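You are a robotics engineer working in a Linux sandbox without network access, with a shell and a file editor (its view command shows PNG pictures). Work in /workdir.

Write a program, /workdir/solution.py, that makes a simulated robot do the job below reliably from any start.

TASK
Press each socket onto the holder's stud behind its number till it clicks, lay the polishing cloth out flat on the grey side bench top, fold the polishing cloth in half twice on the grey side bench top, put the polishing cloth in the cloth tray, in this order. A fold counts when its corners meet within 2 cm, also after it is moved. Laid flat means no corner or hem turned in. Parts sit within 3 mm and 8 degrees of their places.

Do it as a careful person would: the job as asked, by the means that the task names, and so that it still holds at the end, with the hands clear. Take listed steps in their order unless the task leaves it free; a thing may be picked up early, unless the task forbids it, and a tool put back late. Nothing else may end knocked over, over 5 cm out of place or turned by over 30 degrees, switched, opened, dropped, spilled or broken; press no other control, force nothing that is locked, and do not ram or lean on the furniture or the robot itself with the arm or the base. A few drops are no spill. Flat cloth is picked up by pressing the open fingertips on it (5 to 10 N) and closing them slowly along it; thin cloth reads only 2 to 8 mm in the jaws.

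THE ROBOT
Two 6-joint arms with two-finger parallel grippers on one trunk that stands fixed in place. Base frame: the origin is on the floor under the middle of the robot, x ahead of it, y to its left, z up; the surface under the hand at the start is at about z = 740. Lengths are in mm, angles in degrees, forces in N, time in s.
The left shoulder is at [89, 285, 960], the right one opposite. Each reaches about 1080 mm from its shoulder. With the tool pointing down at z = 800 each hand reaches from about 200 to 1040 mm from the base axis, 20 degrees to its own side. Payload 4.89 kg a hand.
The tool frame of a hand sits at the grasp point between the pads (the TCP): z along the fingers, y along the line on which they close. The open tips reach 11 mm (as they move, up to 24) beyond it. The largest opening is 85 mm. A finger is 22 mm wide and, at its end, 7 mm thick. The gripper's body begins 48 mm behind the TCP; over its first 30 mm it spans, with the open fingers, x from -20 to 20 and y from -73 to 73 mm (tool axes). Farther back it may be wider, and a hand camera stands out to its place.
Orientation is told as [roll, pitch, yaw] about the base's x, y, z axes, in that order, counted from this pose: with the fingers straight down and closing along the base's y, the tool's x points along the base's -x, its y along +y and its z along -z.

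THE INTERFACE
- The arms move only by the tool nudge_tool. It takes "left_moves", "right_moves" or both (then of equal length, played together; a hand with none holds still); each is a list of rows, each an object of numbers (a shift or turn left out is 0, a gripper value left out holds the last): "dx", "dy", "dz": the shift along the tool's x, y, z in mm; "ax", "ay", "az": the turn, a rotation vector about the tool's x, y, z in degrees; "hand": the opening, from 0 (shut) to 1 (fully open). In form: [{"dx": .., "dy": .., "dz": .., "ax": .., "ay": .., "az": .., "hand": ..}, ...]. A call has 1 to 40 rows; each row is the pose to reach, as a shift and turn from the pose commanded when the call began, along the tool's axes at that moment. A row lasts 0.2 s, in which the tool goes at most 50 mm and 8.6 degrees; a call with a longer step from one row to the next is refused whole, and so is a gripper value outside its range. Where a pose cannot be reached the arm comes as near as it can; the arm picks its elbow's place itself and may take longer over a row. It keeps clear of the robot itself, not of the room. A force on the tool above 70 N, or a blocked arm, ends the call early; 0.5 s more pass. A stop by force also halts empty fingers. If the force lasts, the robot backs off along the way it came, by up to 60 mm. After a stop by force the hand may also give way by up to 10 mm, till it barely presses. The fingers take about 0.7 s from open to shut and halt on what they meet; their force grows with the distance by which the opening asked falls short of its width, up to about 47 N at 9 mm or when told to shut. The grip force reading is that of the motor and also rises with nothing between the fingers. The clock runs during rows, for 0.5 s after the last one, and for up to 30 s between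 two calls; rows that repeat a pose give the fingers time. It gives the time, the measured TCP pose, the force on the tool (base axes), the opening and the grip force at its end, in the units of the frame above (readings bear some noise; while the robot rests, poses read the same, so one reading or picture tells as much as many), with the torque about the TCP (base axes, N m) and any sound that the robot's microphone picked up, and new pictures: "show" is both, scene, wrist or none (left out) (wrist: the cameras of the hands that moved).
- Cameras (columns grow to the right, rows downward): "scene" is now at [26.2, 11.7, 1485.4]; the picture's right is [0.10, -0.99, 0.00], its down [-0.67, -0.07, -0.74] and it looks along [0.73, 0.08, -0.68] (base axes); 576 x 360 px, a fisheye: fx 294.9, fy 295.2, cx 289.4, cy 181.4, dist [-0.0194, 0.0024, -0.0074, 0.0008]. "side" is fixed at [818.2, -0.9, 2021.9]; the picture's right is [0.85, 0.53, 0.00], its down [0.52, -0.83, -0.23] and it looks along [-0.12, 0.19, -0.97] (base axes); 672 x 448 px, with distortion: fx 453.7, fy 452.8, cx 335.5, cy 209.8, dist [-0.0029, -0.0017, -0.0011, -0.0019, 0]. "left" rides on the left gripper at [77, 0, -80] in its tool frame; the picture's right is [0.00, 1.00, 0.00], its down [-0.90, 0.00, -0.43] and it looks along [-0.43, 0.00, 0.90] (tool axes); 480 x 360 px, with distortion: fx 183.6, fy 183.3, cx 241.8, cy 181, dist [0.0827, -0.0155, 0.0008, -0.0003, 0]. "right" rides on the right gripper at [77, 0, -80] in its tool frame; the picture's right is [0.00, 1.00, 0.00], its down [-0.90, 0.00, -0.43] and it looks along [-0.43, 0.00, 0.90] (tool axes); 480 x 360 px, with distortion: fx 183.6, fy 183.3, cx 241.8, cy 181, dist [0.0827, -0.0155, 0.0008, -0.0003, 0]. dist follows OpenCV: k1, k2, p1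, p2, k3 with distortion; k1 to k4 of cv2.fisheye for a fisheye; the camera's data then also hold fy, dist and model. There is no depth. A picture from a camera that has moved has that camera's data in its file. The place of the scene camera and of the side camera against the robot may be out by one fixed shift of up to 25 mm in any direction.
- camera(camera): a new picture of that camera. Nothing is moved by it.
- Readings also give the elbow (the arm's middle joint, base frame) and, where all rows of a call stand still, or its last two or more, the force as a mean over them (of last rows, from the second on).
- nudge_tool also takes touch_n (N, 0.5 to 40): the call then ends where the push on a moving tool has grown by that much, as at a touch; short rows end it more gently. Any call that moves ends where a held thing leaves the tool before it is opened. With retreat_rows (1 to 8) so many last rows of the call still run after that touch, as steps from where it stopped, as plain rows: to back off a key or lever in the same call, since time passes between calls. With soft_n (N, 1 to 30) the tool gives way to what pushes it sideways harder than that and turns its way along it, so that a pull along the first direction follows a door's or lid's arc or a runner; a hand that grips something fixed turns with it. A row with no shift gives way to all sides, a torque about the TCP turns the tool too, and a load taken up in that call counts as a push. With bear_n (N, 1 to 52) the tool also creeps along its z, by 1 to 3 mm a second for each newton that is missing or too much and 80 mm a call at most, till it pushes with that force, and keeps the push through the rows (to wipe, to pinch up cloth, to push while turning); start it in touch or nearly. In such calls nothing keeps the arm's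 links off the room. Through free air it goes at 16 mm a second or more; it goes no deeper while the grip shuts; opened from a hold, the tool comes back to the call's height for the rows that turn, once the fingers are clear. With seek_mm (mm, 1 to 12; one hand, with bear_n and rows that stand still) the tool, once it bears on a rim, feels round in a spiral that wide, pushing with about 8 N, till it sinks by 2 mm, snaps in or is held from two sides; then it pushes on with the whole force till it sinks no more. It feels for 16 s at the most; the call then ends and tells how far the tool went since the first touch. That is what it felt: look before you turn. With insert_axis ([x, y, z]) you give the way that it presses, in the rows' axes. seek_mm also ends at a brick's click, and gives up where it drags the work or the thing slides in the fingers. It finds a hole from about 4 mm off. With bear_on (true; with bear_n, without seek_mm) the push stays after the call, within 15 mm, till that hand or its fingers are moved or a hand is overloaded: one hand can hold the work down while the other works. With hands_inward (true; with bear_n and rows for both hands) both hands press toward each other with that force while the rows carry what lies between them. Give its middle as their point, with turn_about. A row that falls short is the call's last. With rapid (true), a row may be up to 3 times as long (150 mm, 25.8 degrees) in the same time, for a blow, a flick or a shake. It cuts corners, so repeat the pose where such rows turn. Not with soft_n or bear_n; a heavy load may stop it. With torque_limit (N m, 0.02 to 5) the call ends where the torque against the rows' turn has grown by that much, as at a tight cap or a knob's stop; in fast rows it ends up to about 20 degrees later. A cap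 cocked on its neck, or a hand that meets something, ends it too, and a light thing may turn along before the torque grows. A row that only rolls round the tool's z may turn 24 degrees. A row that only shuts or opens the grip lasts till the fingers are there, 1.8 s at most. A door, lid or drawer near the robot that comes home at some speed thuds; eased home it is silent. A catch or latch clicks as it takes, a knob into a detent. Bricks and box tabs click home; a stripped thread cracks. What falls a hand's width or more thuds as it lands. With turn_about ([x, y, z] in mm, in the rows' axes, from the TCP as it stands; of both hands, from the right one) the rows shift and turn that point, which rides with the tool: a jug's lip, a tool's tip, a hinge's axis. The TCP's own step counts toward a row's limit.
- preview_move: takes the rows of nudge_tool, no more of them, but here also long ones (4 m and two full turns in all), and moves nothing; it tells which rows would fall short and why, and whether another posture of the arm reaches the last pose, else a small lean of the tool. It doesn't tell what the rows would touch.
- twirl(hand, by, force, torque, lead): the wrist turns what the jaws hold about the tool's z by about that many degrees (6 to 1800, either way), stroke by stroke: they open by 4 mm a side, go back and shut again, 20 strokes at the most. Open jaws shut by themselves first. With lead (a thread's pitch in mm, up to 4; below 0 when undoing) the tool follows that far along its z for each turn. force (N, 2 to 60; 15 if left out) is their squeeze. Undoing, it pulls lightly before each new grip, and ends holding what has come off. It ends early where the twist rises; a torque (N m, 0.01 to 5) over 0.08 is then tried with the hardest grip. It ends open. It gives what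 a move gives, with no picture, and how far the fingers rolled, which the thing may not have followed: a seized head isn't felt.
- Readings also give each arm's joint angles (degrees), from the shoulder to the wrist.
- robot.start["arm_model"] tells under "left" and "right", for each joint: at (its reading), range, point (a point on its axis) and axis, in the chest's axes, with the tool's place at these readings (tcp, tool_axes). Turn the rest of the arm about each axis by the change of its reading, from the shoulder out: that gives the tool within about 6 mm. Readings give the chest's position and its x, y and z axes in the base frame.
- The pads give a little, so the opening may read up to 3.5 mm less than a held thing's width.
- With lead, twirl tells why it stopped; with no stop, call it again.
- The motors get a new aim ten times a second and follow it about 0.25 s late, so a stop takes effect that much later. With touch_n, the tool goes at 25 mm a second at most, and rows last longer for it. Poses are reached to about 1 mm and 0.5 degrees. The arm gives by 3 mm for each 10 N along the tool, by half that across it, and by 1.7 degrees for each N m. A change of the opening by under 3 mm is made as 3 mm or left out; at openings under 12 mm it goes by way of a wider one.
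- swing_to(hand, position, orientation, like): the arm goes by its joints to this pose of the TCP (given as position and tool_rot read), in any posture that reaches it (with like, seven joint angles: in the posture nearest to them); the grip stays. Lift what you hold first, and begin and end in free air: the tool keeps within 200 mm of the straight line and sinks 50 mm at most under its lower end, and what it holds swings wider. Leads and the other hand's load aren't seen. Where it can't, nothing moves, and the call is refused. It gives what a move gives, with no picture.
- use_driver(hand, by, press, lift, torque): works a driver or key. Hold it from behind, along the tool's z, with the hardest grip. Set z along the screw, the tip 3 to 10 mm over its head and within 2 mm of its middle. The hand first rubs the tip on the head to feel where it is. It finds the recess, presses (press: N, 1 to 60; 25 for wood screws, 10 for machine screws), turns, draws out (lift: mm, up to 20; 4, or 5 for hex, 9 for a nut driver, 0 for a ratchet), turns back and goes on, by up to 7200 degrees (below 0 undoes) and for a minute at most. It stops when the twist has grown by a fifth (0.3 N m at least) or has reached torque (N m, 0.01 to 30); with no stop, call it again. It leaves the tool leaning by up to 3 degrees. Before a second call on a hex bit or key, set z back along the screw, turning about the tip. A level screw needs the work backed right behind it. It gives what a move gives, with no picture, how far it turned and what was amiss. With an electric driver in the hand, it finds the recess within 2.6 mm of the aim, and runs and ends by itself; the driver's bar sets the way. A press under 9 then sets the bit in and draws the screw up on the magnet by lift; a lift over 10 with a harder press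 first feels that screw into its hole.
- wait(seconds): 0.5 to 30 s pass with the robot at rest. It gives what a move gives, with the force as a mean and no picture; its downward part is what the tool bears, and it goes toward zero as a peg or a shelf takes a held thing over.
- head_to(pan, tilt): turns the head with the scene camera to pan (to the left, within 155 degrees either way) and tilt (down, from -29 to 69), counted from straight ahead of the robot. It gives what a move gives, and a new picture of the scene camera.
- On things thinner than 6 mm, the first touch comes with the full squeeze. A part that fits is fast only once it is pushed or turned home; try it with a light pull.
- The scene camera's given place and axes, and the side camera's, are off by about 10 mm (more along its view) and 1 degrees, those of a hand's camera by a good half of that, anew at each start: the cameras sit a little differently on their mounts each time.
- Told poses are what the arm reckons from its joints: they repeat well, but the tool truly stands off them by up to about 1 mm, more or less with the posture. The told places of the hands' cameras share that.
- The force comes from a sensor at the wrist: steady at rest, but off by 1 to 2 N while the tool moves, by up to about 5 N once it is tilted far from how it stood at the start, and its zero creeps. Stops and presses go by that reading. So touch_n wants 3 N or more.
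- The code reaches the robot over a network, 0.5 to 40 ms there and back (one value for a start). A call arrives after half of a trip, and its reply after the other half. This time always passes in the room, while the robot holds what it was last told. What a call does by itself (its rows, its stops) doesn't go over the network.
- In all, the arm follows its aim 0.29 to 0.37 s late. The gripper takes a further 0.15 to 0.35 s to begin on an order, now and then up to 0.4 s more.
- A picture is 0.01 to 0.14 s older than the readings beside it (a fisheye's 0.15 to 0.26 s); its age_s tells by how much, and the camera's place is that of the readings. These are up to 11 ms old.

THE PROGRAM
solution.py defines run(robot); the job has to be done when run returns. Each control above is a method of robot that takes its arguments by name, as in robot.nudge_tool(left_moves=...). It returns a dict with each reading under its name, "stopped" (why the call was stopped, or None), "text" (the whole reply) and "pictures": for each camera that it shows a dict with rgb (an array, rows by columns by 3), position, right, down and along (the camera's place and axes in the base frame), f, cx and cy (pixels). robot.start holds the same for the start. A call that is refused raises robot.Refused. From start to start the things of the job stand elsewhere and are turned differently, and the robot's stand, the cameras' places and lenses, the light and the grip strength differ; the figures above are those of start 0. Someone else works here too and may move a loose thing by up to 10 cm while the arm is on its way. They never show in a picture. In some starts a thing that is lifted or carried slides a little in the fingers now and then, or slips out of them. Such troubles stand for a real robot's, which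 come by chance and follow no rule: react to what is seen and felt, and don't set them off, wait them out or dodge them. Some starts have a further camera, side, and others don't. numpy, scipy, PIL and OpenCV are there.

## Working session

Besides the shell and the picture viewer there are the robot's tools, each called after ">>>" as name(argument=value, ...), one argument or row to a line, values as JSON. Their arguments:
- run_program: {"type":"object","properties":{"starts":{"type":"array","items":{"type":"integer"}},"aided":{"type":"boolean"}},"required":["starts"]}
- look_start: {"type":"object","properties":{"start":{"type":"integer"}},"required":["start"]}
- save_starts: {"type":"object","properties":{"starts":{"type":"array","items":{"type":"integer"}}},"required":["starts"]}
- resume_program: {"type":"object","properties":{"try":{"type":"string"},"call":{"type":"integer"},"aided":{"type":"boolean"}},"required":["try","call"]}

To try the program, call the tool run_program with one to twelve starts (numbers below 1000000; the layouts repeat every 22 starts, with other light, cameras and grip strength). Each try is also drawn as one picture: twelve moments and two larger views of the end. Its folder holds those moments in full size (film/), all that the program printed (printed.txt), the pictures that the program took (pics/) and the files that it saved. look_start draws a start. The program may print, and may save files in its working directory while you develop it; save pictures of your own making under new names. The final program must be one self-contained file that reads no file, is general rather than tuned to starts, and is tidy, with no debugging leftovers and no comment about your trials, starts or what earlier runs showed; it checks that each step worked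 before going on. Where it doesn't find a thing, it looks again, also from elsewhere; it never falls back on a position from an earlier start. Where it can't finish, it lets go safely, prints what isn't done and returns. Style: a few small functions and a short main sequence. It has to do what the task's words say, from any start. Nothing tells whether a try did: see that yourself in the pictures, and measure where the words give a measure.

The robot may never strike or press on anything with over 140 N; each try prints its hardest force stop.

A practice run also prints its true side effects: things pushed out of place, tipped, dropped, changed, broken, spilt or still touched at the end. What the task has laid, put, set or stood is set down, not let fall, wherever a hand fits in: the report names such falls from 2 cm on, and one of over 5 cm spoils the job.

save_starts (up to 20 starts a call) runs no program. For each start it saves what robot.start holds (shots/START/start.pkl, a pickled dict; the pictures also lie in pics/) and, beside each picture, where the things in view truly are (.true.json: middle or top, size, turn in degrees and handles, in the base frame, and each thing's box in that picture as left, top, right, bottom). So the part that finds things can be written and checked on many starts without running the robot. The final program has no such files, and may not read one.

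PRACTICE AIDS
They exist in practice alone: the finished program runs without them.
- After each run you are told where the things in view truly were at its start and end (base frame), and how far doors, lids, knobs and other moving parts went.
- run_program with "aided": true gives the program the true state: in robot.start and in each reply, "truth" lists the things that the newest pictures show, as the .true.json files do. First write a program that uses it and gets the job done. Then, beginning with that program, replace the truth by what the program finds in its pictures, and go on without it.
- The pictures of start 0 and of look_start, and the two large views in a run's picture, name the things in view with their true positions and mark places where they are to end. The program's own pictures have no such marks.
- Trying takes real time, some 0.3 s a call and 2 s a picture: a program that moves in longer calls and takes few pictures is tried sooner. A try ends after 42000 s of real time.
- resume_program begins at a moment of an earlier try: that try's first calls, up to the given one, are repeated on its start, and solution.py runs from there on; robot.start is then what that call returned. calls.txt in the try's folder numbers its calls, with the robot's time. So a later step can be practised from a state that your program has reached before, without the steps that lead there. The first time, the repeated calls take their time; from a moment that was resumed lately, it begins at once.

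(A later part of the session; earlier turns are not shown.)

```bash
cd /workdir && ls && wc -l src/*.py && cat solution.py dev.py xc.py cs.py
```

```text
__pycache__
base.py
cl.py
crop.py
cs.py
dev.py
f_cloth_old.py
lg.py
looks.py
mont.py
pics
pk.py
pz.py
runs
shots
show2.sh
sl.py
sl2.py
solution.py
src
start0
summ.py
t1.py
t10.py
t11.py
t12.py
t2.py
t3.py
t4.py
t5.py
t6.py
t7.py
t8.py
t9.py
tf.py
tile.py
xc.py
  170 src/a_motion.py
   64 src/b_view.py
  142 src/c_holder.py
  131 src/d_sockets.py
  247 src/e_fit.py
  157 src/f_cloth.py
  214 src/g_handle.py
  121 src/h_spread.py
 1246 total
import sys; sys.path.insert(0,'/workdir')
from xc import *
def run(robot):
    spy,arms,holder,bench=begin(robot)
    put_cloth_away(arms,bench); log('DONE')
import os,re,time,pickle,glob,json,sys,traceback
import numpy as np, cv2
def load(ns,parts='*'):
    for f in sorted(glob.glob('/workdir/src/*.py')):
        exec(compile(open(f).read(),f,'exec'),ns)
def start_no(): return int(re.search(r'start(\d+)',os.getcwd()).group(1))
LOG=None
def log(*a):
    global LOG
    if LOG is None: LOG=open('log.txt','a',buffering=1)
    print(*[np.round(x,1).tolist() if isinstance(x,(np.ndarray,float)) else x for x in a],file=LOG)
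KNOWN=re.compile(r"^(time|(left|right)_(position|tool_rot|contact_force|moment|finger_gap|grasp_force|joint angles|elbow)|chest|head pan|(left|right) joints allow|taken|(left|right)_mean force)")
class Spy:
    def __init__(s,robot): globals()['SPY']=s; s.r=robot; s.start=robot.start; s.Refused=robot.Refused; s.n=0; s.truth=robot.start.get('truth'); s.pics=[]
    def __getattr__(s,name):
        def call(**kw):
            t=time.time(); r=getattr(s.r,name)(**kw); s.n+=1
            if name=='preview_move': log(f'#{s.n} preview',r['text'][:150]); return r
            who=[f.name for f in traceback.extract_stack()[:-1] if '/src/' in f.filename and f.name not in('go','move')][-1:]
            line=f"#{s.n} {name[:6]} {''.join(who)} t={r.get('time')} ({time.time()-t:.0f}s)"
            for h in ('left','right'):
                if h+'_moves' in kw:
                    line+=f" {h[0].upper()}{np.round(r[h+'_position'],1).tolist()} r{np.round(r[h+'_tool_rot']).astype(int).tolist()} F{r[h+'_contact_force']} g{r[h+'_finger_gap']}/{r[h+'_grasp_force']:.0f}".replace(', ',',')
            line+=''.join(f' {k}={v}' for k,v in kw.items() if not k.endswith('moves'))
            line+=' '+' | '.join(l[:230] for l in r['text'].split('\n') if l and not KNOWN.match(l))
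            log(line)
            if r.get('pictures'):
                s.truth=r.get('truth',s.truth)
                if s.truth:
                    c=[t for t in s.truth if t['name']=='polishing cloth']
                    if c and getattr(s.r,'x',1) and s.__dict__.get('lastc')!=c[0]['own_corners']:
                        s.lastc=c[0]['own_corners']; log('    CLOTH',np.array(c[0]['own_corners']).astype(int).tolist(),str(c[0]['lies_open']),c[0]['top_z'])
                for c,p in r['pictures'].items():
                    pickle.dump(dict(p,truth=r.get('truth'),reading={k:v for k,v in r.items() if k not in('pictures','truth','text')}),open(f'p{s.n:03d}_{c}.pkl','wb'))
            return r
        return call
    def thing(s,name): return [t for t in s.truth if t['name']==name][0]
class AidedBench:
    def __init__(s,spy):
        b=np.array(spy.thing('grey side bench top')['top']); s.z=740.; s.front=b[0]-327.5; s.left=b[1]+150; s.right=b[1]-540
        s.spread=np.array([s.front+190,s.left-205])
def aided_tray(ns,arms,spy,bench):
    t=spy.thing('cloth tray inside'); c=np.array(t['top'][:2]); n=ns['heading'](-90+ns['wrap'](t['yaw']+90,90))
    R=ns['tool'](ns['wrap'](ns['bearing'](n)+90,180)); p=c+n*115; at=ns['at']; q=p+[0,bench.right+125-c[1]]
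    arms.go([{'right':(at(p,860),R,35)},{'right':(at(p,783),R,35)}])
    arms.move('right',gap=0,show='wrist')
    arms.move('right',at(q,784),step=20)
    arms.move('right',gap=35); arms.move('right',at(q,880))
def run_no(): return int(os.path.basename(os.getcwd())[:3])
def snap(spy,name='left'):
    return spy.camera(camera=name)
SPY=None
def cloth(o):
    pickle.dump(o.ring,open(f'o{SPY.n:03d}.ring','wb'))
    log('OUTLINE',SPY.n if SPY else '',f'area {o.area/335**2:.3f}',o.corners(),'sides',o.sides(),'flaws',np.array(o.flaws()))
    if SPY and SPY.truth:
        c=[t for t in SPY.truth if t['name']=='polishing cloth']
        if c:
            c=np.array(c[0]['own_corners']); log('CORNERS',[round(float(np.linalg.norm(c[i]-c[j]))) for i,j in ((0,1),(1,2),(2,3),(3,0),(0,2),(1,3))])

def chosen(pair,worth):
    c=np.array([t for t in SPY.truth if t['name']=='polishing cloth'][0]['own_corners'])[:,:2] if SPY.truth else np.zeros((4,2))
    log('CHOSEN',*[f"{np.round(p).tolist()} sq{q:.2f} c{np.linalg.norm(c-p,axis=1).argmin()}@{np.linalg.norm(c-p,axis=1).min():.0f}" for p,_,q in pair],f'worth {worth:.2f}')
def variant():
    return (30,18,-3)
# cloth experiments (dev)
import dev
from dev import log
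dev.load(globals())
def begin(robot):
    spy=dev.Spy(robot); arms=Arms(spy)
    arms.move('right',[520,-420,1030],tool(),OPEN)
    holder=find_holder(arms,740); feel_plate(arms,holder); log('CAL',calibrate(arms,holder),str(np.round(arms.mount,3).tolist()),holder.z)
    bench=find_bench(arms,holder); log('BENCH',bench.z,bench.front,bench.left)
    return spy,arms,holder,bench

def cached(robot,run):
    import re,glob
    L=open(glob.glob('/workdir/runs/'+run)[0]+'/log.txt').read().split('\n')
    spy=dev.Spy(robot); arms=Arms(spy)
    g=lambda k:[l for l in L if l.startswith(k)][0]
    arms.mount=np.array(eval(re.search(r'\[.*\]',g('CAL')).group(0)))
    z,f,l=map(float,g('BENCH').split()[1:]); bench=Bench(z,f,l,float(g('STRIP').split()[1]))
    log(g('CAL')); log(g('BENCH')); log(g('STRIP'))
    return spy,arms,bench
# cs.py RUN : cloth summary
import sys,glob,re
for d in sorted(glob.glob('runs/'+sys.argv[1]+'*'),key=lambda d:int(d.split('start')[1])):
    L=open(d+'/log.txt').read().split('\n'); out=[]; lays=0; cl=co=fl=''
    for l in L:
        if 'CLOTH' in l: cl=l
        if l.startswith('CORNERS'): co=l[8:]
        if l.startswith('OUTLINE'): fl=l.split('flaws')[1]
        if l.startswith('BENCH'): out.append(l[12:])
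        if l.startswith('SPAN'): lays+=1
        if l.startswith('MISSED'): out.append('miss')
        if l.startswith('FLAT'): out.append(f'FLAT({lays})'); lays=0
        if l.startswith('FACES'): out.append('\n   g'+l[6:])
        if l.startswith('AIM'): out.append('d'+re.findall(r'\]\] (\[[^]]*\])',l)[0])
        if l.startswith('STOWED'): out.append(l)
        if l.startswith('FOLDED') and 'False' in l: out.append(l)
        if l.startswith('EXCESS'):
            c=eval(re.search(r'\[\[.*\]\]',cl).group(0)) if cl else []
            rel=[tuple(a-b for a,b in zip(p,min(c,key=lambda q:(abs(q[1]-p[1])>100,q[1])))) for p in c]
            out.append('ex'+str([round(x) for x in eval(l[7:])])+' fl'+str([round(x) for x in eval(fl)])+' C'+co+(' '+str(c) if len(sys.argv)>2 else ''))
        if l.startswith(('REDO','DONE')): out.append(l)
        m=re.search(r'^#(\d+) \S+ (\S*).*?(leant on something, up to \d+|thud|left the tool|out of reach|arm was blocked|force limit)',l)
        if m: out.append(f'<{m[1]} {m[2]} {m[3]}>')
    t=re.findall(r't=([\d.]+)','\n'.join(L))
    print(d[9:],'t',t[-1],' '.join(out).replace(', ',','))
```

```bash
cd /workdir && cat src/a_motion.py src/b_view.py
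```

```text
"""Presses the sockets onto their studs, then spreads, folds and stows the polishing cloth.

Lengths are in mm, angles in degrees, places in the robot's base frame.
"""
import itertools
import math
import re

import cv2
import numpy as np
from scipy import ndimage, optimize
from scipy.sparse import csgraph
from scipy.spatial.transform import Rotation

HANDS = ("left", "right")
SIDES = {"left": 1, "right": -1}
OPEN = 85.0
AHEAD = np.array([1.0, 0.0])
UP = np.array([0.0, 0.0, 1.0])


class Trouble(Exception):
    """A step cannot be finished."""


# ---------------------------------------------------------------- geometry

def unit(v):
    return np.asarray(v, float) / np.linalg.norm(v)


def heading(degrees):
    return np.array([math.cos(math.radians(degrees)), math.sin(math.radians(degrees))])


def bearing(v):
    return math.degrees(math.atan2(v[1], v[0]))


def wrap(degrees, period=360.0):
    return (degrees + period / 2) % period - period / 2


def across(v):
    return np.array([-v[1], v[0]])


def at(xy, z):
    return np.array([xy[0], xy[1], z], float)


def turn(axis, degrees):
    return Rotation.from_rotvec(unit(axis) * degrees, degrees=True).as_matrix()


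def tool(yaw=0.0, pitch=0.0, roll=0.0):
    """Axes of a hand; without pitch and roll the fingers point straight down."""
    return Rotation.from_euler("xyz", [roll, pitch, yaw], degrees=True).as_matrix() @ np.diag([-1.0, 1.0, -1.0])


def between(a, b):
    """Rotation vector that turns axes a into axes b, told in a."""
    return Rotation.from_matrix(a.T @ b).as_rotvec(degrees=True)


def tip_reach(gap):
    """How far the fingertips stand beyond the grasp point at this opening."""
    return float(np.interp(gap, [15, 30, 45, 60, 85], [23.7, 23.0, 21.3, 18.3, 10.5]))


# ---------------------------------------------------------------- motion

class Arms:
    """Moves the hands to poses in the base frame and keeps the newest readings."""

    def __init__(self, robot):
        self.robot = robot
        self.reading = robot.start
        self.aim = {hand: self.pose(hand) for hand in HANDS}
        self.mount = np.zeros(6)
        self.halt_on_loss = True

    def pose(self, hand):
        roll, pitch, yaw = self.reading[hand + "_tool_rot"]
        return np.array(self.reading[hand + "_position"], float), tool(yaw, pitch, roll)

    def gap(self, hand):
        return self.reading[hand + "_finger_gap"]

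    def force(self, hand):
        return np.array(self.reading[hand + "_contact_force"], float)

    def heard(self, sound):
        return sound in self.reading["text"]

    def look(self, place=None, axes=None, gap=None, hand="left"):
        """Takes a picture with a hand's camera, from this pose of the hand."""
        if place is not None:
            self.travel({hand: (place, axes, gap)})
        return View(self.robot.camera(camera=hand)["pictures"][hand], self.mount * (hand == "left"))

    def travel(self, poses):
        """Goes through free air to {hand: (place, axes, gap)}; where the straight way is barred, by the joints."""
        if self.go([poses], hold=1):
            return
        for hand, (place, axes, gap) in poses.items():
            if not self.move(hand, place, axes, gap, hold=1):
                self.move(hand, self.aim[hand][0] + max(place[2] - self.aim[hand][0][2], 0) * UP)
                angles = Rotation.from_matrix(axes @ tool()).as_euler("xyz", degrees=True)
                self.reading = self.robot.swing_to(hand=hand, position=place.tolist(), orientation=angles.tolist(),
                                                   like=list(self.robot.start[hand + "_joint angles"]))
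                self.aim[hand] = self.pose(hand)

    def can(self, legs):
        """Whether these legs are in reach and clear of the robot itself."""
        track = self._track(legs, 100)
        return len(track) <= 40 and "every row is in reach" in self.robot.preview_move(**self._moves(track))["text"]

    def move(self, hand, place=None, axes=None, gap=None, **options):
        return self.go([{hand: (place, axes, gap)}], **options)

    def go(self, legs, step=45.0, hold=0, **options):
        """Plays legs of {hand: (place, axes, gap)}, where None keeps what was. True if all arrived."""
        track = self._track(legs, step)
        track += track[-1:] * hold
        for first in range(0, len(track), 40):
            part = track[first:first + 40]
            self.reading = self.robot.nudge_tool(**self._moves(part), **options)
            arrived = not self.reading["stopped"]
            for hand, (place, axes, _) in part[-1].items():
                here = self.pose(hand)
                short = np.linalg.norm(here[0] - place) > 6 or np.linalg.norm(between(here[1], axes)) > 4
                self.aim[hand] = here if short or self.reading["stopped"] or "bear_n" in options else (place, axes)
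                arrived = arrived and (not short or "bear_n" in options)
            lost = re.search(r"row (\d+).*left the tool", self.reading["text"])
            if lost and not self.halt_on_loss:
                return self.go(track[first + int(lost[1]):] or track[-1:], step, **options)
            if not arrived:
                return False
        return True

    def _track(self, legs, step):
        now = {hand: self.aim[hand] for hand in HANDS if any(hand in leg for leg in legs)}
        track = []
        for leg in legs:
            moves = {}
            for hand, (start, axes) in now.items():
                place, end_axes, gap = leg.get(hand, (None, None, None))
                moves[hand] = (np.zeros(3) if place is None else np.asarray(place, float) - start,
                               np.zeros(3) if end_axes is None else between(axes, end_axes), gap)
            rows = max(1, *(math.ceil(max(np.linalg.norm(shift) / step, np.linalg.norm(spin) / 8))
                            for shift, spin, _ in moves.values()))
            for share in np.arange(1, rows + 1) / rows:
                track.append({hand: (now[hand][0] + share * shift,
                                     now[hand][1] @ Rotation.from_rotvec(share * spin, degrees=True).as_matrix(), gap)
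                              for hand, (shift, spin, gap) in moves.items()})
            now = {hand: poses[:2] for hand, poses in track[-1].items()}
        return track

    def _moves(self, track):
        return {hand + "_moves": [self._row(hand, *poses[hand]) for poses in track] for hand in track[0]}

    def _row(self, hand, place, axes, gap):
        start, start_axes = self.aim[hand]
        numbers = [*start_axes.T @ (place - start), *between(start_axes, axes)]
        row = dict(zip(("dx", "dy", "dz", "ax", "ay", "az"), map(float, numbers)))
        if gap is not None:
            row["hand"] = float(np.clip(gap / OPEN, 0, 1))
        return row


# ---------------------------------------------------------------- pictures

class View:
    """A picture with its camera; mount is a correction (shift, turn) in the camera's own axes."""

    def __init__(self, picture, mount=np.zeros(6)):
        self.picture = picture
        self.rgb = np.asarray(picture["rgb"], np.float32)
        self.remount(mount)

    def remount(self, mount):
        told = np.column_stack([self.picture[name] for name in ("right", "down", "along")])
        self.place = np.asarray(self.picture["position"], float) + told @ mount[:3]
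        self.axes = told @ Rotation.from_rotvec(mount[3:], degrees=True).as_matrix()
        return self

    def project(self, points):
        """Pixels of points in the base frame; what the lens cannot show goes off the picture."""
        x, y, z = np.moveaxis((np.asarray(points, float) - self.place) @ self.axes, -1, 0)
        hidden = z < 0.45 * np.hypot(x, y) + 1e-6
        z = np.where(hidden, 1e6, z)
        x, y = x / z, y / z
        r2 = x * x + y * y
        k = self.picture["dist"]
        if self.picture["model"] == "fisheye":
            r = np.sqrt(r2) + 1e-9
            angle = np.arctan(r)
            scale = angle * np.polyval([k[3], k[2], k[1], k[0], 1], angle ** 2) / r
            x, y = x * scale, y * scale
        else:
            hidden = hidden | (r2 > 3.2)
            scale = np.polyval([k[4], k[1], k[0], 1], r2)
            x, y = (x * scale + 2 * k[2] * x * y + k[3] * (r2 + 2 * x * x),
                    y * scale + 2 * k[3] * x * y + k[2] * (r2 + 2 * y * y))
        pixels = np.stack([self.picture["f"] * x + self.picture["cx"], self.picture["fy"] * y + self.picture["cy"]], -1)
        pixels[hidden] = -100
        return pixels

    def sample(self, points, layer=None):
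        """The picture, or a layer of its size, at these points; NaN off the picture."""
        pixels = self.project(points).astype(np.float32)
        grid = pixels.reshape(pixels.shape[0], -1, 2)
        values = cv2.remap(self.rgb if layer is None else layer, grid, None, cv2.INTER_LINEAR,
                           borderMode=cv2.BORDER_CONSTANT, borderValue=(np.nan,) * 3)
        return values.reshape(pixels.shape[:-1] + values.shape[2:])


class Chart:
    """A level grid of points: rows run along x, columns along y."""

    def __init__(self, middle, half, z, cell):
        self.cell = cell
        self.origin = np.asarray(middle[:2], float) - half
        xs, ys = (self.origin[i] + np.arange(0, 2 * np.broadcast_to(half, 2)[i], cell) for i in range(2))
        self.points = np.stack(np.broadcast_arrays(xs[:, None], ys[None, :], float(z)), -1)

    def xy(self, pixels):
        """Places of (column, row) pixels."""
        return self.origin + np.asarray(pixels, float)[..., ::-1] * self.cell

    def pixels(self, xy):
        return ((np.asarray(xy, float)[..., :2] - self.origin) / self.cell)[..., ::-1]
```

```bash
cd /workdir && cat src/f_cloth.py src/g_handle.py src/h_spread.py
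```

```text
# ---------------------------------------------------------------- seeing the bench, the tray and the cloth

SIDE = 335.0
TRAY, RIM = 235.0, 35.0


def yellowness(rgb):
    r, g, b = np.moveaxis(rgb, -1, 0)
    return np.nan_to_num((np.minimum(r, 1.3 * g) - b) / (r + g + b + 20))


def blueness(rgb):
    r, g, b = np.moveaxis(rgb, -1, 0)
    return np.nan_to_num((b - r) / (r + g + b + 20))


class Outline:
    """The outline of a patch, one point a millimetre, anticlockwise."""

    def __init__(self, points):
        ring = ndimage.gaussian_filter1d(points, 1.5, axis=0, mode="wrap")
        if cv2.contourArea(ring.astype(np.float32), True) < 0:
            ring = ring[::-1]
        ring = np.vstack([ring, ring[:1]])
        run = np.concatenate([[0], np.cumsum(np.linalg.norm(np.diff(ring, axis=0), axis=1))])
        self.ring = np.column_stack([np.interp(np.arange(run[-1]), run, ring[:, i]) for i in range(2)])
        moments = cv2.moments(self.ring.astype(np.float32))
        self.area = moments["m00"]
        self.middle = np.array([moments["m10"], moments["m01"]]) / self.area

    def normals(self):
        """The outward direction at each of its points."""
        return np.array([-across(unit(step)) for step in np.roll(self.ring, -6, 0) - np.roll(self.ring, 6, 0)])

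    def moved(self, pivot, shift, spin=0.0):
        return Outline((self.ring - pivot) @ turn(UP, spin)[:2, :2].T + pivot + shift)

    def tips(self, reach=24, widest=135):
        """Pointed places as (place, angle, outward direction)."""
        ahead, back = (np.roll(self.ring, shift, 0) - self.ring for shift in (-reach, reach))
        start = np.degrees(np.arctan2(ahead[:, 1], ahead[:, 0]))
        angle = (np.degrees(np.arctan2(back[:, 1], back[:, 0])) - start) % 360
        sharpest = ndimage.minimum_filter1d(angle, 2 * reach + 1, mode="wrap")
        return [(self.ring[i], angle[i], -heading(start[i] + angle[i] / 2)) for i in np.flatnonzero((angle == sharpest) & (angle < widest))]

    def corners(self):
        """Where lines fitted to its four sides meet: near left, near right, far right, far left."""
        middle, _, yaw = cv2.minAreaRect(self.ring.astype(np.float32))
        lines = []
        for outward in (wrap(yaw, 90) + angle for angle in (90, 180, 270, 0)):
            out, along = (self.ring - middle) @ heading(outward), (self.ring - middle) @ heading(outward + 90)
            side = (out > 0.6 * out.max()) & (abs(along) < 0.8 * along.max())
            slope, offset = np.polyfit(along[side], out[side], 1) if side.sum() > 5 else (0, out.max())
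            lines.append([*heading(outward) - slope * heading(outward + 90), offset])
        pairs = np.array([[lines[i], lines[(i + 1) % 4]] for i in range(4)])
        return middle + np.linalg.solve(pairs[..., :2], pairs[..., 2:])[..., 0]

    def flaws(self):
        """By how much it stands out beyond those four lines, and falls short of them or their corners."""
        corners = self.corners()
        beyond = np.max([(corners[i] - self.ring) @ across(unit(corners[(i + 1) % 4] - corners[i])) for i in range(4)], 0)
        return beyond.max(), max(-beyond.min(), np.linalg.norm(self.ring - corners[:, None], axis=-1).min(1).max() - 3)

    def sides(self):
        """Lengths of the near, right, far and left side."""
        corners = self.corners()
        return np.linalg.norm(np.roll(corners, -1, 0) - corners, axis=1)


def patch(view, z, shade, least):
    """The outline of the largest patch of this shade at that height; None if there is none."""
    chart = Chart(view.place[:2] + (100, 0), (420, 560), z, 1.0)
    layer = view.sample(chart.points, shade(view.rgb))
    if np.count_nonzero(layer > least) < 2500:
        return None
    level = (np.median(layer[layer > least]) + np.median(layer[layer < least])) / 2
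    mask = cv2.morphologyEx((layer > min(level, 1.4 * least)).astype(np.uint8), cv2.MORPH_OPEN, np.ones((3, 3), np.uint8))
    contour = max(cv2.findContours(mask, cv2.RETR_EXTERNAL, cv2.CHAIN_APPROX_NONE)[0], key=cv2.contourArea)
    return Outline(chart.xy(contour[:, 0])) if cv2.contourArea(contour) > 2500 else None


def first_edge(view, start, direction, half):
    """How far from start the bench's plain top ends, along a band of that half width. Cloth and tray are passed over."""
    coloured = (yellowness(view.rgb) > 0.12) | (blueness(view.rgb) > 0.08)
    grey = np.where(ndimage.binary_dilation(coloured, iterations=5), np.nan, np.log(view.rgb.mean(-1) + 10)).astype(np.float32)
    steps = np.arange(0, 500, 0.5)
    points = start + steps[:, None, None] * at(direction, 0) + np.arange(-half, half, 3.0)[:, None] * at(across(direction), 0)
    slope = np.abs(ndimage.gaussian_filter1d(view.sample(points, grey), 4, axis=0, order=1, mode="nearest"))
    strength = np.percentile(np.nan_to_num(slope), 65, axis=1)
    peaks = (strength == ndimage.maximum_filter1d(strength, 25)) & (strength > 0.012)
    dev.log('EDGE',steps[peaks][:3],strength[peaks][:3]*1000,strength[:max(peaks.argmax()-25,1)].max()*1000)
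    return steps[peaks.argmax()] if peaks.any() else np.inf


class Bench:
    """The bench top's height and front edge, the free strip on it from right to left, and where to look for the tray first."""

    def __init__(self, z, front, left, right):
        self.z, self.front, self.left, self.right = z, front, left, right
        self.tray = np.array([front + 170, right - 120])

    def spot(self, depth):
        """The place this far behind the front edge that is nearest to straight ahead and has room for the cloth around it."""
        margin = min(230, (self.left - self.right) / 2)
        return np.array([self.front + depth, np.clip(0.0, self.right + margin, self.left - margin)])

    def free(self, xy):
        """Whether the fingers have room at these places."""
        return (xy[..., 0] > self.front + 12) & (xy[..., 1] > self.right + 30) & (xy[..., 1] < self.left - 30)


def park(arms, bench, *hands):
    arms.travel({hand: (at(bench.spot(90) + (0, 300 * SIDES[hand]), bench.z + 270), tool(-30 * SIDES[hand]), 40) for hand in hands})


def find_bench(arms, holder):
    """Looks to the right of the holder for the bench's front edge and for where the free top ends on the left."""
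    z = holder.z + BENCH
    for back in (150, 230, 70):
        start = holder.pose[:2] - (back, 330)
        view = arms.look(at(start, z + 380), tool(), OPEN)
        front = start[0] + 40 - first_edge(view, at(start + (40, 0), z), -AHEAD, 170)
        if np.isfinite(front):
            free = min(first_edge(view, np.array([front + depth, start[1], z]), heading(90), 40) for depth in range(60, 340, 55))
            return Bench(z, front, start[1] + min(free, 205), start[1] - 200)
    raise Trouble("the bench's front edge was not found")


def find_tray(arms, bench):
    """Gives the tray's middle and yaw, and the right hand's picture from above it."""
    for middle in (bench.tray, *(bench.spot(depth) + (0, y) for depth, y in ((170, -120), (380, -300), (170, -520)))):
        for _ in range(3):
            view = arms.look(at(middle + (7, 0), bench.z + 330), tool(), OPEN, "right")
            outline = patch(view, bench.z + RIM, blueness, 0.1)
            if outline is None:
                break
            seen, size, yaw = cv2.minAreaRect(outline.ring.astype(np.float32))
            dev.log('TRAY',np.array(seen),np.array(size),wrap(yaw,90))
            if math.dist(seen, middle) < 35 and np.abs(np.subtract(size, TRAY)).max() < 20:
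                bench.tray = np.array(seen)
                return bench.tray, wrap(yaw, 90), view
            middle = np.array(seen)
    raise Trouble("the cloth tray was not found")


def look_at_cloth(arms, bench):
    """The cloth's outline, from above the free strip or, if it is not there, from beside it."""
    park(arms, bench, "right")
    for shift, lean in ((0, 0), (-50, 30), (150, -10)):
        view = arms.look(at(bench.spot(137) + (0, shift), bench.z + 380), tool(0, 0, -lean), OPEN)
        outline = patch(view, bench.z + 2, yellowness, 0.15)
        if outline is not None:
            dev.cloth(outline)
            return outline
    raise Trouble("the polishing cloth was not found")


# ---------------------------------------------------------------- handling the tray and the cloth

OVERHANG = 15.0
SCOOP = 42.0


def leaned(axes, way, degrees):
    """These axes with the wrist leaned in that direction."""
    return turn(at(across(way), 0), degrees) @ axes


def facing(hand, lean):
    """Axes that close along x, with the wrist leaned away from the robot."""
    return leaned(tool(-90 * SIDES[hand]), AHEAD, lean)


def tip_pose(hand, tip, axes, gap):
    """The pose that has the fingertips at tip, with the wrist leaned towards the arm's foot if the reach needs it."""
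    foot = np.array([60.0, 420.0 * SIDES[hand], 960.0])
    for degrees in range(0, 60, 2):
        tilted = leaned(axes, unit(foot[:2] - tip[:2]), degrees)
        wrist = tip - 266 * tilted[:, 2] - foot
        outward = tilted[:2, 2] @ unit(wrist[:2])
        if math.hypot(math.sqrt(max(wrist[:2] @ wrist[:2] - 136 ** 2, 0)) - 100 * math.sqrt(1 - outward ** 2), wrist[2] - 100 * outward) < 805:
            break
    return tip - tip_reach(gap) * tilted[:, 2], tilted, gap


def shift_tray(arms, bench, goal, goal_yaw=0.0):
    """Slides the tray by its right wall till its middle is at goal. Gives its middle."""
    def grip(middle, yaw, height):
        return {"right": (at(middle + heading(yaw - 90) * (TRAY / 2 - 3), bench.z + RIM + height), tool(yaw), None)}
    park(arms, bench, "left")
    for _ in range(4):
        middle, yaw, _ = find_tray(arms, bench)
        if math.dist(middle, goal) < 12 and abs(yaw - goal_yaw) < 5:
            return middle
        arms.move("right", *grip(middle, yaw, 55)["right"][:2], 30)
        if arms.go([grip(middle, yaw, 9)], step=5, touch_n=6):
            arms.move("right", gap=0)
            if arms.gap("right") > 0.5:
                arms.go([grip(middle + share * (goal - middle), yaw + share * (goal_yaw - yaw), 10) for share in np.linspace(0, 1, 9)[1:]], step=15)
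                bench.tray = goal
        arms.move("right", gap=20)
        arms.move("right", arms.aim["right"][0] + 70 * UP, step=25)
    raise Trouble("the cloth tray could not be slid along")


def plan_room(arms, bench):
    """Gives the tray's middle and yaw, and a place for it as far to the right as the cloth needs and the bench allows."""
    park(arms, bench, "left")
    middle, yaw, view = find_tray(arms, bench)
    edge = middle[1] - first_edge(view, at(middle, bench.z), heading(-90), 150)
    y = max(bench.left - 470 - TRAY / 2, edge + 110 if np.isfinite(edge) else middle[1] - 40)
    dev.log('ROOM',edge,y)
    return (middle, yaw), np.array([bench.front + 140, y])


def slide(arms, bench, spots, shift, spin):
    """Presses on the cloth at {hand: spot} and slides it, with all its layers, turning it about the spots' middle."""
    middle = np.mean(list(spots.values()), 0)
    def poses(share, height):
        part = turn(UP, share * spin)
        return {hand: tip_pose(hand, at(middle + min(2 * share, 1) * shift, bench.z + height) + part @ at(spot - middle, 0), part @ facing(hand, 0), 15)
                for hand, spot in spots.items()}
    arms.go([poses(0, 110), poses(0, 12)], step=30)
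    arms.go([{hand: (None, None, 15) for hand in spots}], hold=5, bear_n=5)
    arms.go([poses(share, 2) for share in np.linspace(0, 1, 3 + int(abs(spin) / 4))[1:]], step=10, hold=1, bear_n=5)
    arms.go([poses(1, 110), poses(0.5, 110)], step=30)


def bring_to_edge(arms, bench, outline):
    """Slides the cloth till its near hem stands out squarely over the front edge. Gives its outline there."""
    corners, y = outline.corners(), bench.spot(0)[1]
    near, yaw = corners[:2].mean(0), bearing(corners[0] - corners[1]) - 90
    spots = {hand: corner + 48 * heading(yaw) - 22 * SIDES[hand] * heading(yaw + 90) for hand, corner in zip(HANDS, corners)}
    slide(arms, bench, spots, (bench.front - OVERHANG + 48, y) - near - 48 * heading(yaw), -yaw)
    return outline.moved(near, (bench.front - OVERHANG, y) - near, -yaw)


def turn_round(arms, bench, outline):
    """Turns the once folded cloth by a quarter, so that one of its ends faces the robot. Gives its outline."""
    corners = outline.corners()
    left, right = corners[[0, 3]].mean(0), corners[[1, 2]].mean(0)
    inward = 22 * unit(right - left)
    slide(arms, bench, {"left": left + inward, "right": right - inward}, bench.spot(190) - (left + right) / 2, -bearing(left - right))
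    return look_at_cloth(arms, bench)


def holding(arms, hands):
    return all(0.9 < arms.gap(hand) < 25 for hand in hands)


def by_hem(bench, xs, ys, height, lean, gap=0.0):
    """Poses of both hands, closing along x, with their fingertips at these xs and ys."""
    return {hand: tip_pose(hand, np.array([x, y, bench.z + height]), facing(hand, lean), gap)
            for hand, x, y in zip(HANDS, np.broadcast_to(xs, 2), ys)}


def take_hem(arms, bench, outline):
    """Brings the near hem out over the front edge, lifts it on the lower fingers and shuts on its faces beside the corners.

    Gives the outline there and the hands' ys; None if it could not be taken."""
    def poses(x, height, gap):
        return by_hem(bench, bench.front + x + gap / 2 * heading(SCOOP)[0], ys, height + gap / 2 * heading(SCOOP)[1], -SCOOP, gap)
    for _ in range(2):
        placed = bring_to_edge(arms, bench, outline)
        ys = placed.corners()[:2, 1] + (-16, 16)
        above = by_hem(bench, bench.front + 20, ys + (50, -50), 190, 0, 80)
        arms.go([above, poses(-55, 14, 80)])
        arms.go([poses(-4, -32, 80)], step=15, hold=1)
        arms.go([poses(-4, 4 - 6 * rows, 45 + 6 * rows) for rows in range(5, -1, -1)], hold=1)
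        arms.go([poses(-4, 4, gap) for gap in range(40, 0, -5)], hold=1)
        arms.go([{hand: (None, None, 0) for hand in HANDS}], show='wrist')
        dev.log('FACES',[arms.gap(hand) for hand in HANDS])
        if holding(arms, HANDS):
            return placed, ys
        arms.go([poses(-4, 0, 30), poses(-55, 14, 30), above], step=20)
        seen = look_at_cloth(arms, bench)
        if not resembles(seen, outline.sides()):
            break
        outline = seen
    return None


def resembles(outline, sides):
    """Whether this is a clean rectangle with these sides."""
    dev.log('EXCESS',outline.sides() - sides)
    return np.abs(outline.sides() - sides).max() < 12 and max(outline.flaws()) < 10


def far_corners(view, bench, outline):
    """Shifts and turns the outline till its far end matches the picture. Gives its far corners, left and right."""
    end = np.flatnonzero(outline.ring[:, 0] > outline.ring[:, 0].max() - 70)[::3]
    points, normals, steps = outline.ring[end], outline.normals()[end], np.arange(-30, 30, 0.5)
    rgb = view.sample(np.insert(points + steps[:, None, None] * normals, 2, bench.z + 2, -1))
    fall = -ndimage.gaussian_filter1d(yellowness(rgb), 3, axis=0, order=1, mode="nearest")
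    border, each = fall[10:-10].argmax(0) + 10, np.arange(len(end))
    inside, outside = (rgb.sum(-1)[border + step, each] for step in (-10, 10))
    seen = (fall[border, each] > 0.01) & (outside > 0.5 * inside)
    pivot = points.mean(0)
    effects = np.column_stack([normals, (normals * (points - pivot)[:, ::-1]) @ (-0.01, 0.01)])[seen]
    fit = optimize.least_squares(lambda x: np.append(effects @ x - steps[border[seen]], 0.1 * x), np.zeros(3), loss="soft_l1").x
    dev.log('BORDER',fit,seen.sum(),len(end),np.percentile(np.append(abs(effects @ fit - steps[border[seen]]),0),[50,80,95]))
    return outline.moved(pivot, fit[:2], math.degrees(fit[2] / 100)).corners()[:1:-1]


def fold(arms, bench, outline, beyond):
    """Takes the near hem by its corners and lays it on the far edge. Gives the new outline; None unless that is half the old one.

    Drawing the cloth along taut shows how deep the hem sits in each hand. beyond is an allowance for far corners that curl up."""
    taken = take_hem(arms, bench, outline)
    if not taken:
        return None
    placed, ys = taken
    start = np.clip(450, bench.front - 104, bench.front - 25)
    arms.go([by_hem(bench, x, ys, height, -SCOOP) for x, height in ((bench.front - 10, 16), (start, 20))], step=14, hold=1)
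    arms.go([by_hem(bench, start + x, ys, height, lean) for x, height, lean in ((70, 100, -30), (165, 115, 0))], step=14, hold=1)
    far = far_corners(arms.look(), bench, placed.moved(np.zeros(2), (start - bench.front, 0)))
    depths = outline.sides()[[3, 1]] - (far[:, 0] - start)
    ends = far[:, 0] - np.clip(depths, 0, 30) + beyond
    dev.log('AIM',far,depths,ends,far[:, 1].mean() - ys.mean())
    ys = ys + far[:, 1].mean() - ys.mean()
    arms.go([by_hem(bench, ends + x, ys, height, lean) for x, height, lean in ((-45, 60, 25), (0, 18, 30))], step=12, hold=1, show='wrist')
    kept = holding(arms, HANDS)
    arms.go([by_hem(bench, ends, ys, 21, 30, 16)], hold=1)
    arms.go([by_hem(bench, ends + x, ys, height, lean, 16) for x, height, lean in ((30, 21, 30), (35, 60, 25), (0, 130, 0))], step=12)
    folded = look_at_cloth(arms, bench)
    sure = kept and 0 < depths.min() and depths.max() < 27
    dev.log('FOLDED',kept,sure)
    return folded if resembles(folded, outline.sides() * (1, 0.5, 1, 0.5)) and sure else None


def stow(arms, bench, outline):
    """Takes the folded cloth by its crease and draws it over the tray's near wall, the corners trailing. True if it lies there as folded."""
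    x, y = shift_tray(arms, bench, bench.spot(110) - (0, 255))
    taken = take_hem(arms, bench, outline)
    if not taken:
        return False
    ys = taken[1]
    arms.go([by_hem(bench, bench.front + ahead, ys, height, lean) for ahead, height, lean in ((-10, 25, -SCOOP), (10, 110, -25), (40, 205, 0))], step=16)
    ys = ys + y - ys.mean()
    arms.go([by_hem(bench, x - 160, ys, height, 0) for height in (205, 110)], step=25, hold=2)
    arms.go([by_hem(bench, x + ahead, ys, height, 0) for ahead, height in ((-100, 105), (0, 70), (62, 22))], step=12, hold=1)
    dev.log('KEPT',[arms.gap(h) for h in HANDS])
    arms.go([by_hem(bench, x + 62, ys, 24, 0, 24)], hold=1)
    arms.go([by_hem(bench, x + 70, ys, 130, 0, 24)], step=15)
    park(arms, bench, *HANDS)
    tray, _, view = find_tray(arms, bench)
    laid = patch(view, bench.z + 10, yellowness, 0.15)
    if laid: dev.cloth(laid); dev.log('STOWED',laid.middle-tray)
    return laid is not None and resembles(laid, outline.sides()[[2, 1, 0, 3]]) and np.abs(laid.ring - tray).max() < TRAY / 2 + 5


def put_cloth_away(arms, bench):
    """Spreads, folds and stows the cloth; whenever a step's check fails, begins again with spreading it."""
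    arms.halt_on_loss = False
    home, aside = plan_room(arms, bench)
    try:
        for _ in range(4):
            bench.right = shift_tray(arms, bench, aside)[1] + TRAY / 2
            dev.log('STRIP',bench.right,bench.left)
            flat = spread(arms, bench)
            dev.log('FLAT')
            half = fold(arms, bench, flat, 2)
            quarter = half and fold(arms, bench, turn_round(arms, bench, half), -3)
            if quarter and stow(arms, bench, quarter):
                return
            dev.log('REDO')
        raise Trouble("the cloth does not lie neatly folded in its tray")
    finally:
        shift_tray(arms, bench, *home)


# ---------------------------------------------------------------- spreading the cloth

def pinching(bench, grips, lean, height):
    """Poses above {hand: (spot, outward)} that close across the line between the spots, the outer finger a little lower."""
    yaw = bearing(grips["left"][0] - grips["right"][0]) - 90
    return {hand: tip_pose(hand, at(spot, bench.z + height),
                           leaned(tool(hand_yaw(hand, wrap(yaw)) + yaw), heading(yaw), math.copysign(lean, heading(yaw) @ outward)), 40)
            for hand, (spot, outward) in grips.items()}


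def hand_yaw(hand, swing):
    """The yaw at which a hand closes along x and from which it can swing that far."""
    return -90 * SIDES[hand] if swing * SIDES[hand] > -45 else 90 * SIDES[hand]


def holds_on(bench, outline):
    """For each tip of the cloth: a spot to pinch with room for the fingers, the way it points, how like a corner it is (0 to 1)."""
    inner = outline.ring - 13 * outline.normals()
    inner = inner[bench.free(inner)]
    holds = []
    for place, angle, outward in outline.tips(widest=150) if len(inner) else []:
        wanted = place - 19 * outward
        spot = wanted if bench.free(wanted) else inner[np.linalg.norm(inner - wanted, axis=1).argmin()]
        holds.append((spot, outward, math.exp(-((angle - 92) / 35) ** 2 - math.dist(spot, wanted) / 20)))
    return holds


def choose_grips(arms, bench, outline, tried):
    """The two tips that look most like neighbouring corners, as {hand: (spot, outward)}. tried holds (spots, penalty) of earlier pairs."""
    holds = holds_on(bench, outline)
    nearest = min([spot[0] for spot, *_ in holds], default=0)
    def worth(pair):
        (left, _, one), (right, _, other) = pair
        over = math.dist(left, right) - (SIDE - 30)
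        again = sum(penalty for olds, penalty in tried if max(min(math.dist(spot, old) for old in olds) for spot in (left, right)) < 45)
        return (one + other + 2 * math.exp(-(over / (25 if over > 0 else 90)) ** 2) + 0.6 * math.exp(-(min(left[0], right[0]) - nearest) / 40)
                - abs(wrap(bearing(left - right) - 90)) / 300 - again)
    pairs = [(left, right) for left, right in itertools.permutations(holds, 2) if left[0][1] > right[0][1] - 30 and math.dist(left[0], right[0]) > 110]
    for pair in sorted(pairs, key=worth, reverse=True):
        grips = {hand: hold[:2] for hand, hold in zip(HANDS, pair)}
        low = pinching(bench, grips, 0, 0)
        if all(axes[2, 2] < -0.995 for _, axes, _ in low.values()) and arms.can([pinching(bench, grips, 3, 120), low]):
            dev.chosen(pair,worth(pair))
            return grips
    return None


def pinch(arms, above):
    """Presses the open fingertips on the cloth, closes them along it and lifts it a little. above gives the poses for a height.

    Unless every hand has it, lets go again."""
    hands = list(above(0))
    def raised(height, gap):
        return {hand: (arms.aim[hand][0] + height * UP, None, gap) for hand in hands}
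    arms.go([above(120), above(45)], step=30)
    arms.go([above(5)], step=5, touch_n=8)
    arms.go([raised(0, 40)], hold=5, bear_n=8)
    arms.go([raised(0, gap) for gap in (31, 22, 13, 5)], bear_n=8)
    arms.go([raised(0, 0), raised(25, 0)], step=12)
    if holding(arms, hands):
        return True
    dev.log('MISSED',[arms.gap(h) for h in hands])
    arms.go([raised(-15, 0), raised(-15, 40), raised(90, 40)], step=25)
    return False


def lay_out(arms, bench, left, right):
    """Lifts the pinched cloth till it hangs, draws it taut, and lays it out over the front edge. Gives where it was let go."""
    start, swing = (left + right) / 2, wrap(bearing(left - right) - 90)
    span, front = math.dist(left, right) - 4, bench.spot(-40)
    def poses(middle, height, span, yaw=0.0, gap=0.0):
        return {hand: tip_pose(hand, at(middle + SIDES[hand] * span / 2 * heading(yaw + 90), bench.z + height), tool(hand_yaw(hand, swing) + yaw), gap)
                for hand in HANDS}
    arms.go([poses(start + share * (bench.spot(60) - start), 130 + 230 * share, span, swing * (1 - share)) for share in np.linspace(0, 1, 6)], step=30, hold=1)
    arms.go([poses(bench.spot(60), 360, max(span, SIDE + 25))], step=3, touch_n=3)
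    span = arms.pose("left")[0][1] - arms.pose("right")[0][1] - 6
    dev.log('SPAN',span,[arms.gap(h) for h in HANDS])
    arms.go([poses(front, height, span) for height in (330, 250)], step=25, hold=1)
    arms.go([poses(front + (x, 0), height, span) for x, height in ((90, 240), (280, 50), (362, 16))], step=20, hold=1)
    arms.go([poses(front + (377, 0), 18, span, 0, 30)], hold=1)
    arms.go([poses(front + (385, 0), 120, span, 0, 30)], step=25)
    return [front + (362, side * span / 2) for side in (1, -1)]


def fetch(arms, bench, outline):
    """Pinches the cloth up with one hand and draws it out over the middle of the strip."""
    hand = "left" if outline.middle[1] > bench.spot(0)[1] else "right"
    points = Chart(outline.middle, 200, bench.z, 10).points.reshape(-1, 3)[:, :2]
    spot = max(points[points[:, 0] > bench.front + 15],
               key=lambda point: min(cv2.pointPolygonTest(outline.ring.astype(np.float32), point.tolist(), True), 40) - point[0] / 50)
    def pose(place, height, gap=40):
        return {hand: tip_pose(hand, at(place, bench.z + height), tool(), gap)}
    if pinch(arms, lambda height: pose(spot, height)):
        arms.go([pose(spot, 300, 0), pose(bench.spot(40), 300, 0), pose(bench.spot(100), 200, 0), pose(bench.spot(290), 25, 0)], step=25)
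        arms.go([pose(bench.spot(290), height) for height in (25, 120)], step=25)


def lies_flat(bench, outline, slack):
    return (outline.area > 0.965 * SIDE ** 2 and max(outline.flaws()) < slack and np.abs(outline.sides() - SIDE).max() < 15
            and outline.ring[:, 0].min() > bench.front)


def spread(arms, bench):
    """Lays the cloth out again and again, each time by its likeliest two corners, till it lies flat. Gives its outline."""
    tried, misses = [], 0
    for count in range(12):
        outline = look_at_cloth(arms, bench)
        if lies_flat(bench, outline, 7 + count / 4):
            return outline
        grips = choose_grips(arms, bench, outline, tried)
        if grips is None:
            fetch(arms, bench, outline)
            continue
        spots, lean = [spot for spot, _ in grips.values()], (3, 6, 1)[misses % 3]
        if pinch(arms, lambda height: pinching(bench, grips, lean, height)):
            tried, misses = [(lay_out(arms, bench, *spots), 2.0)], 0
        else:
            tried, misses = tried + [(spots, 0.5)], misses + 1
    raise Trouble("the cloth could not be laid out flat")
```

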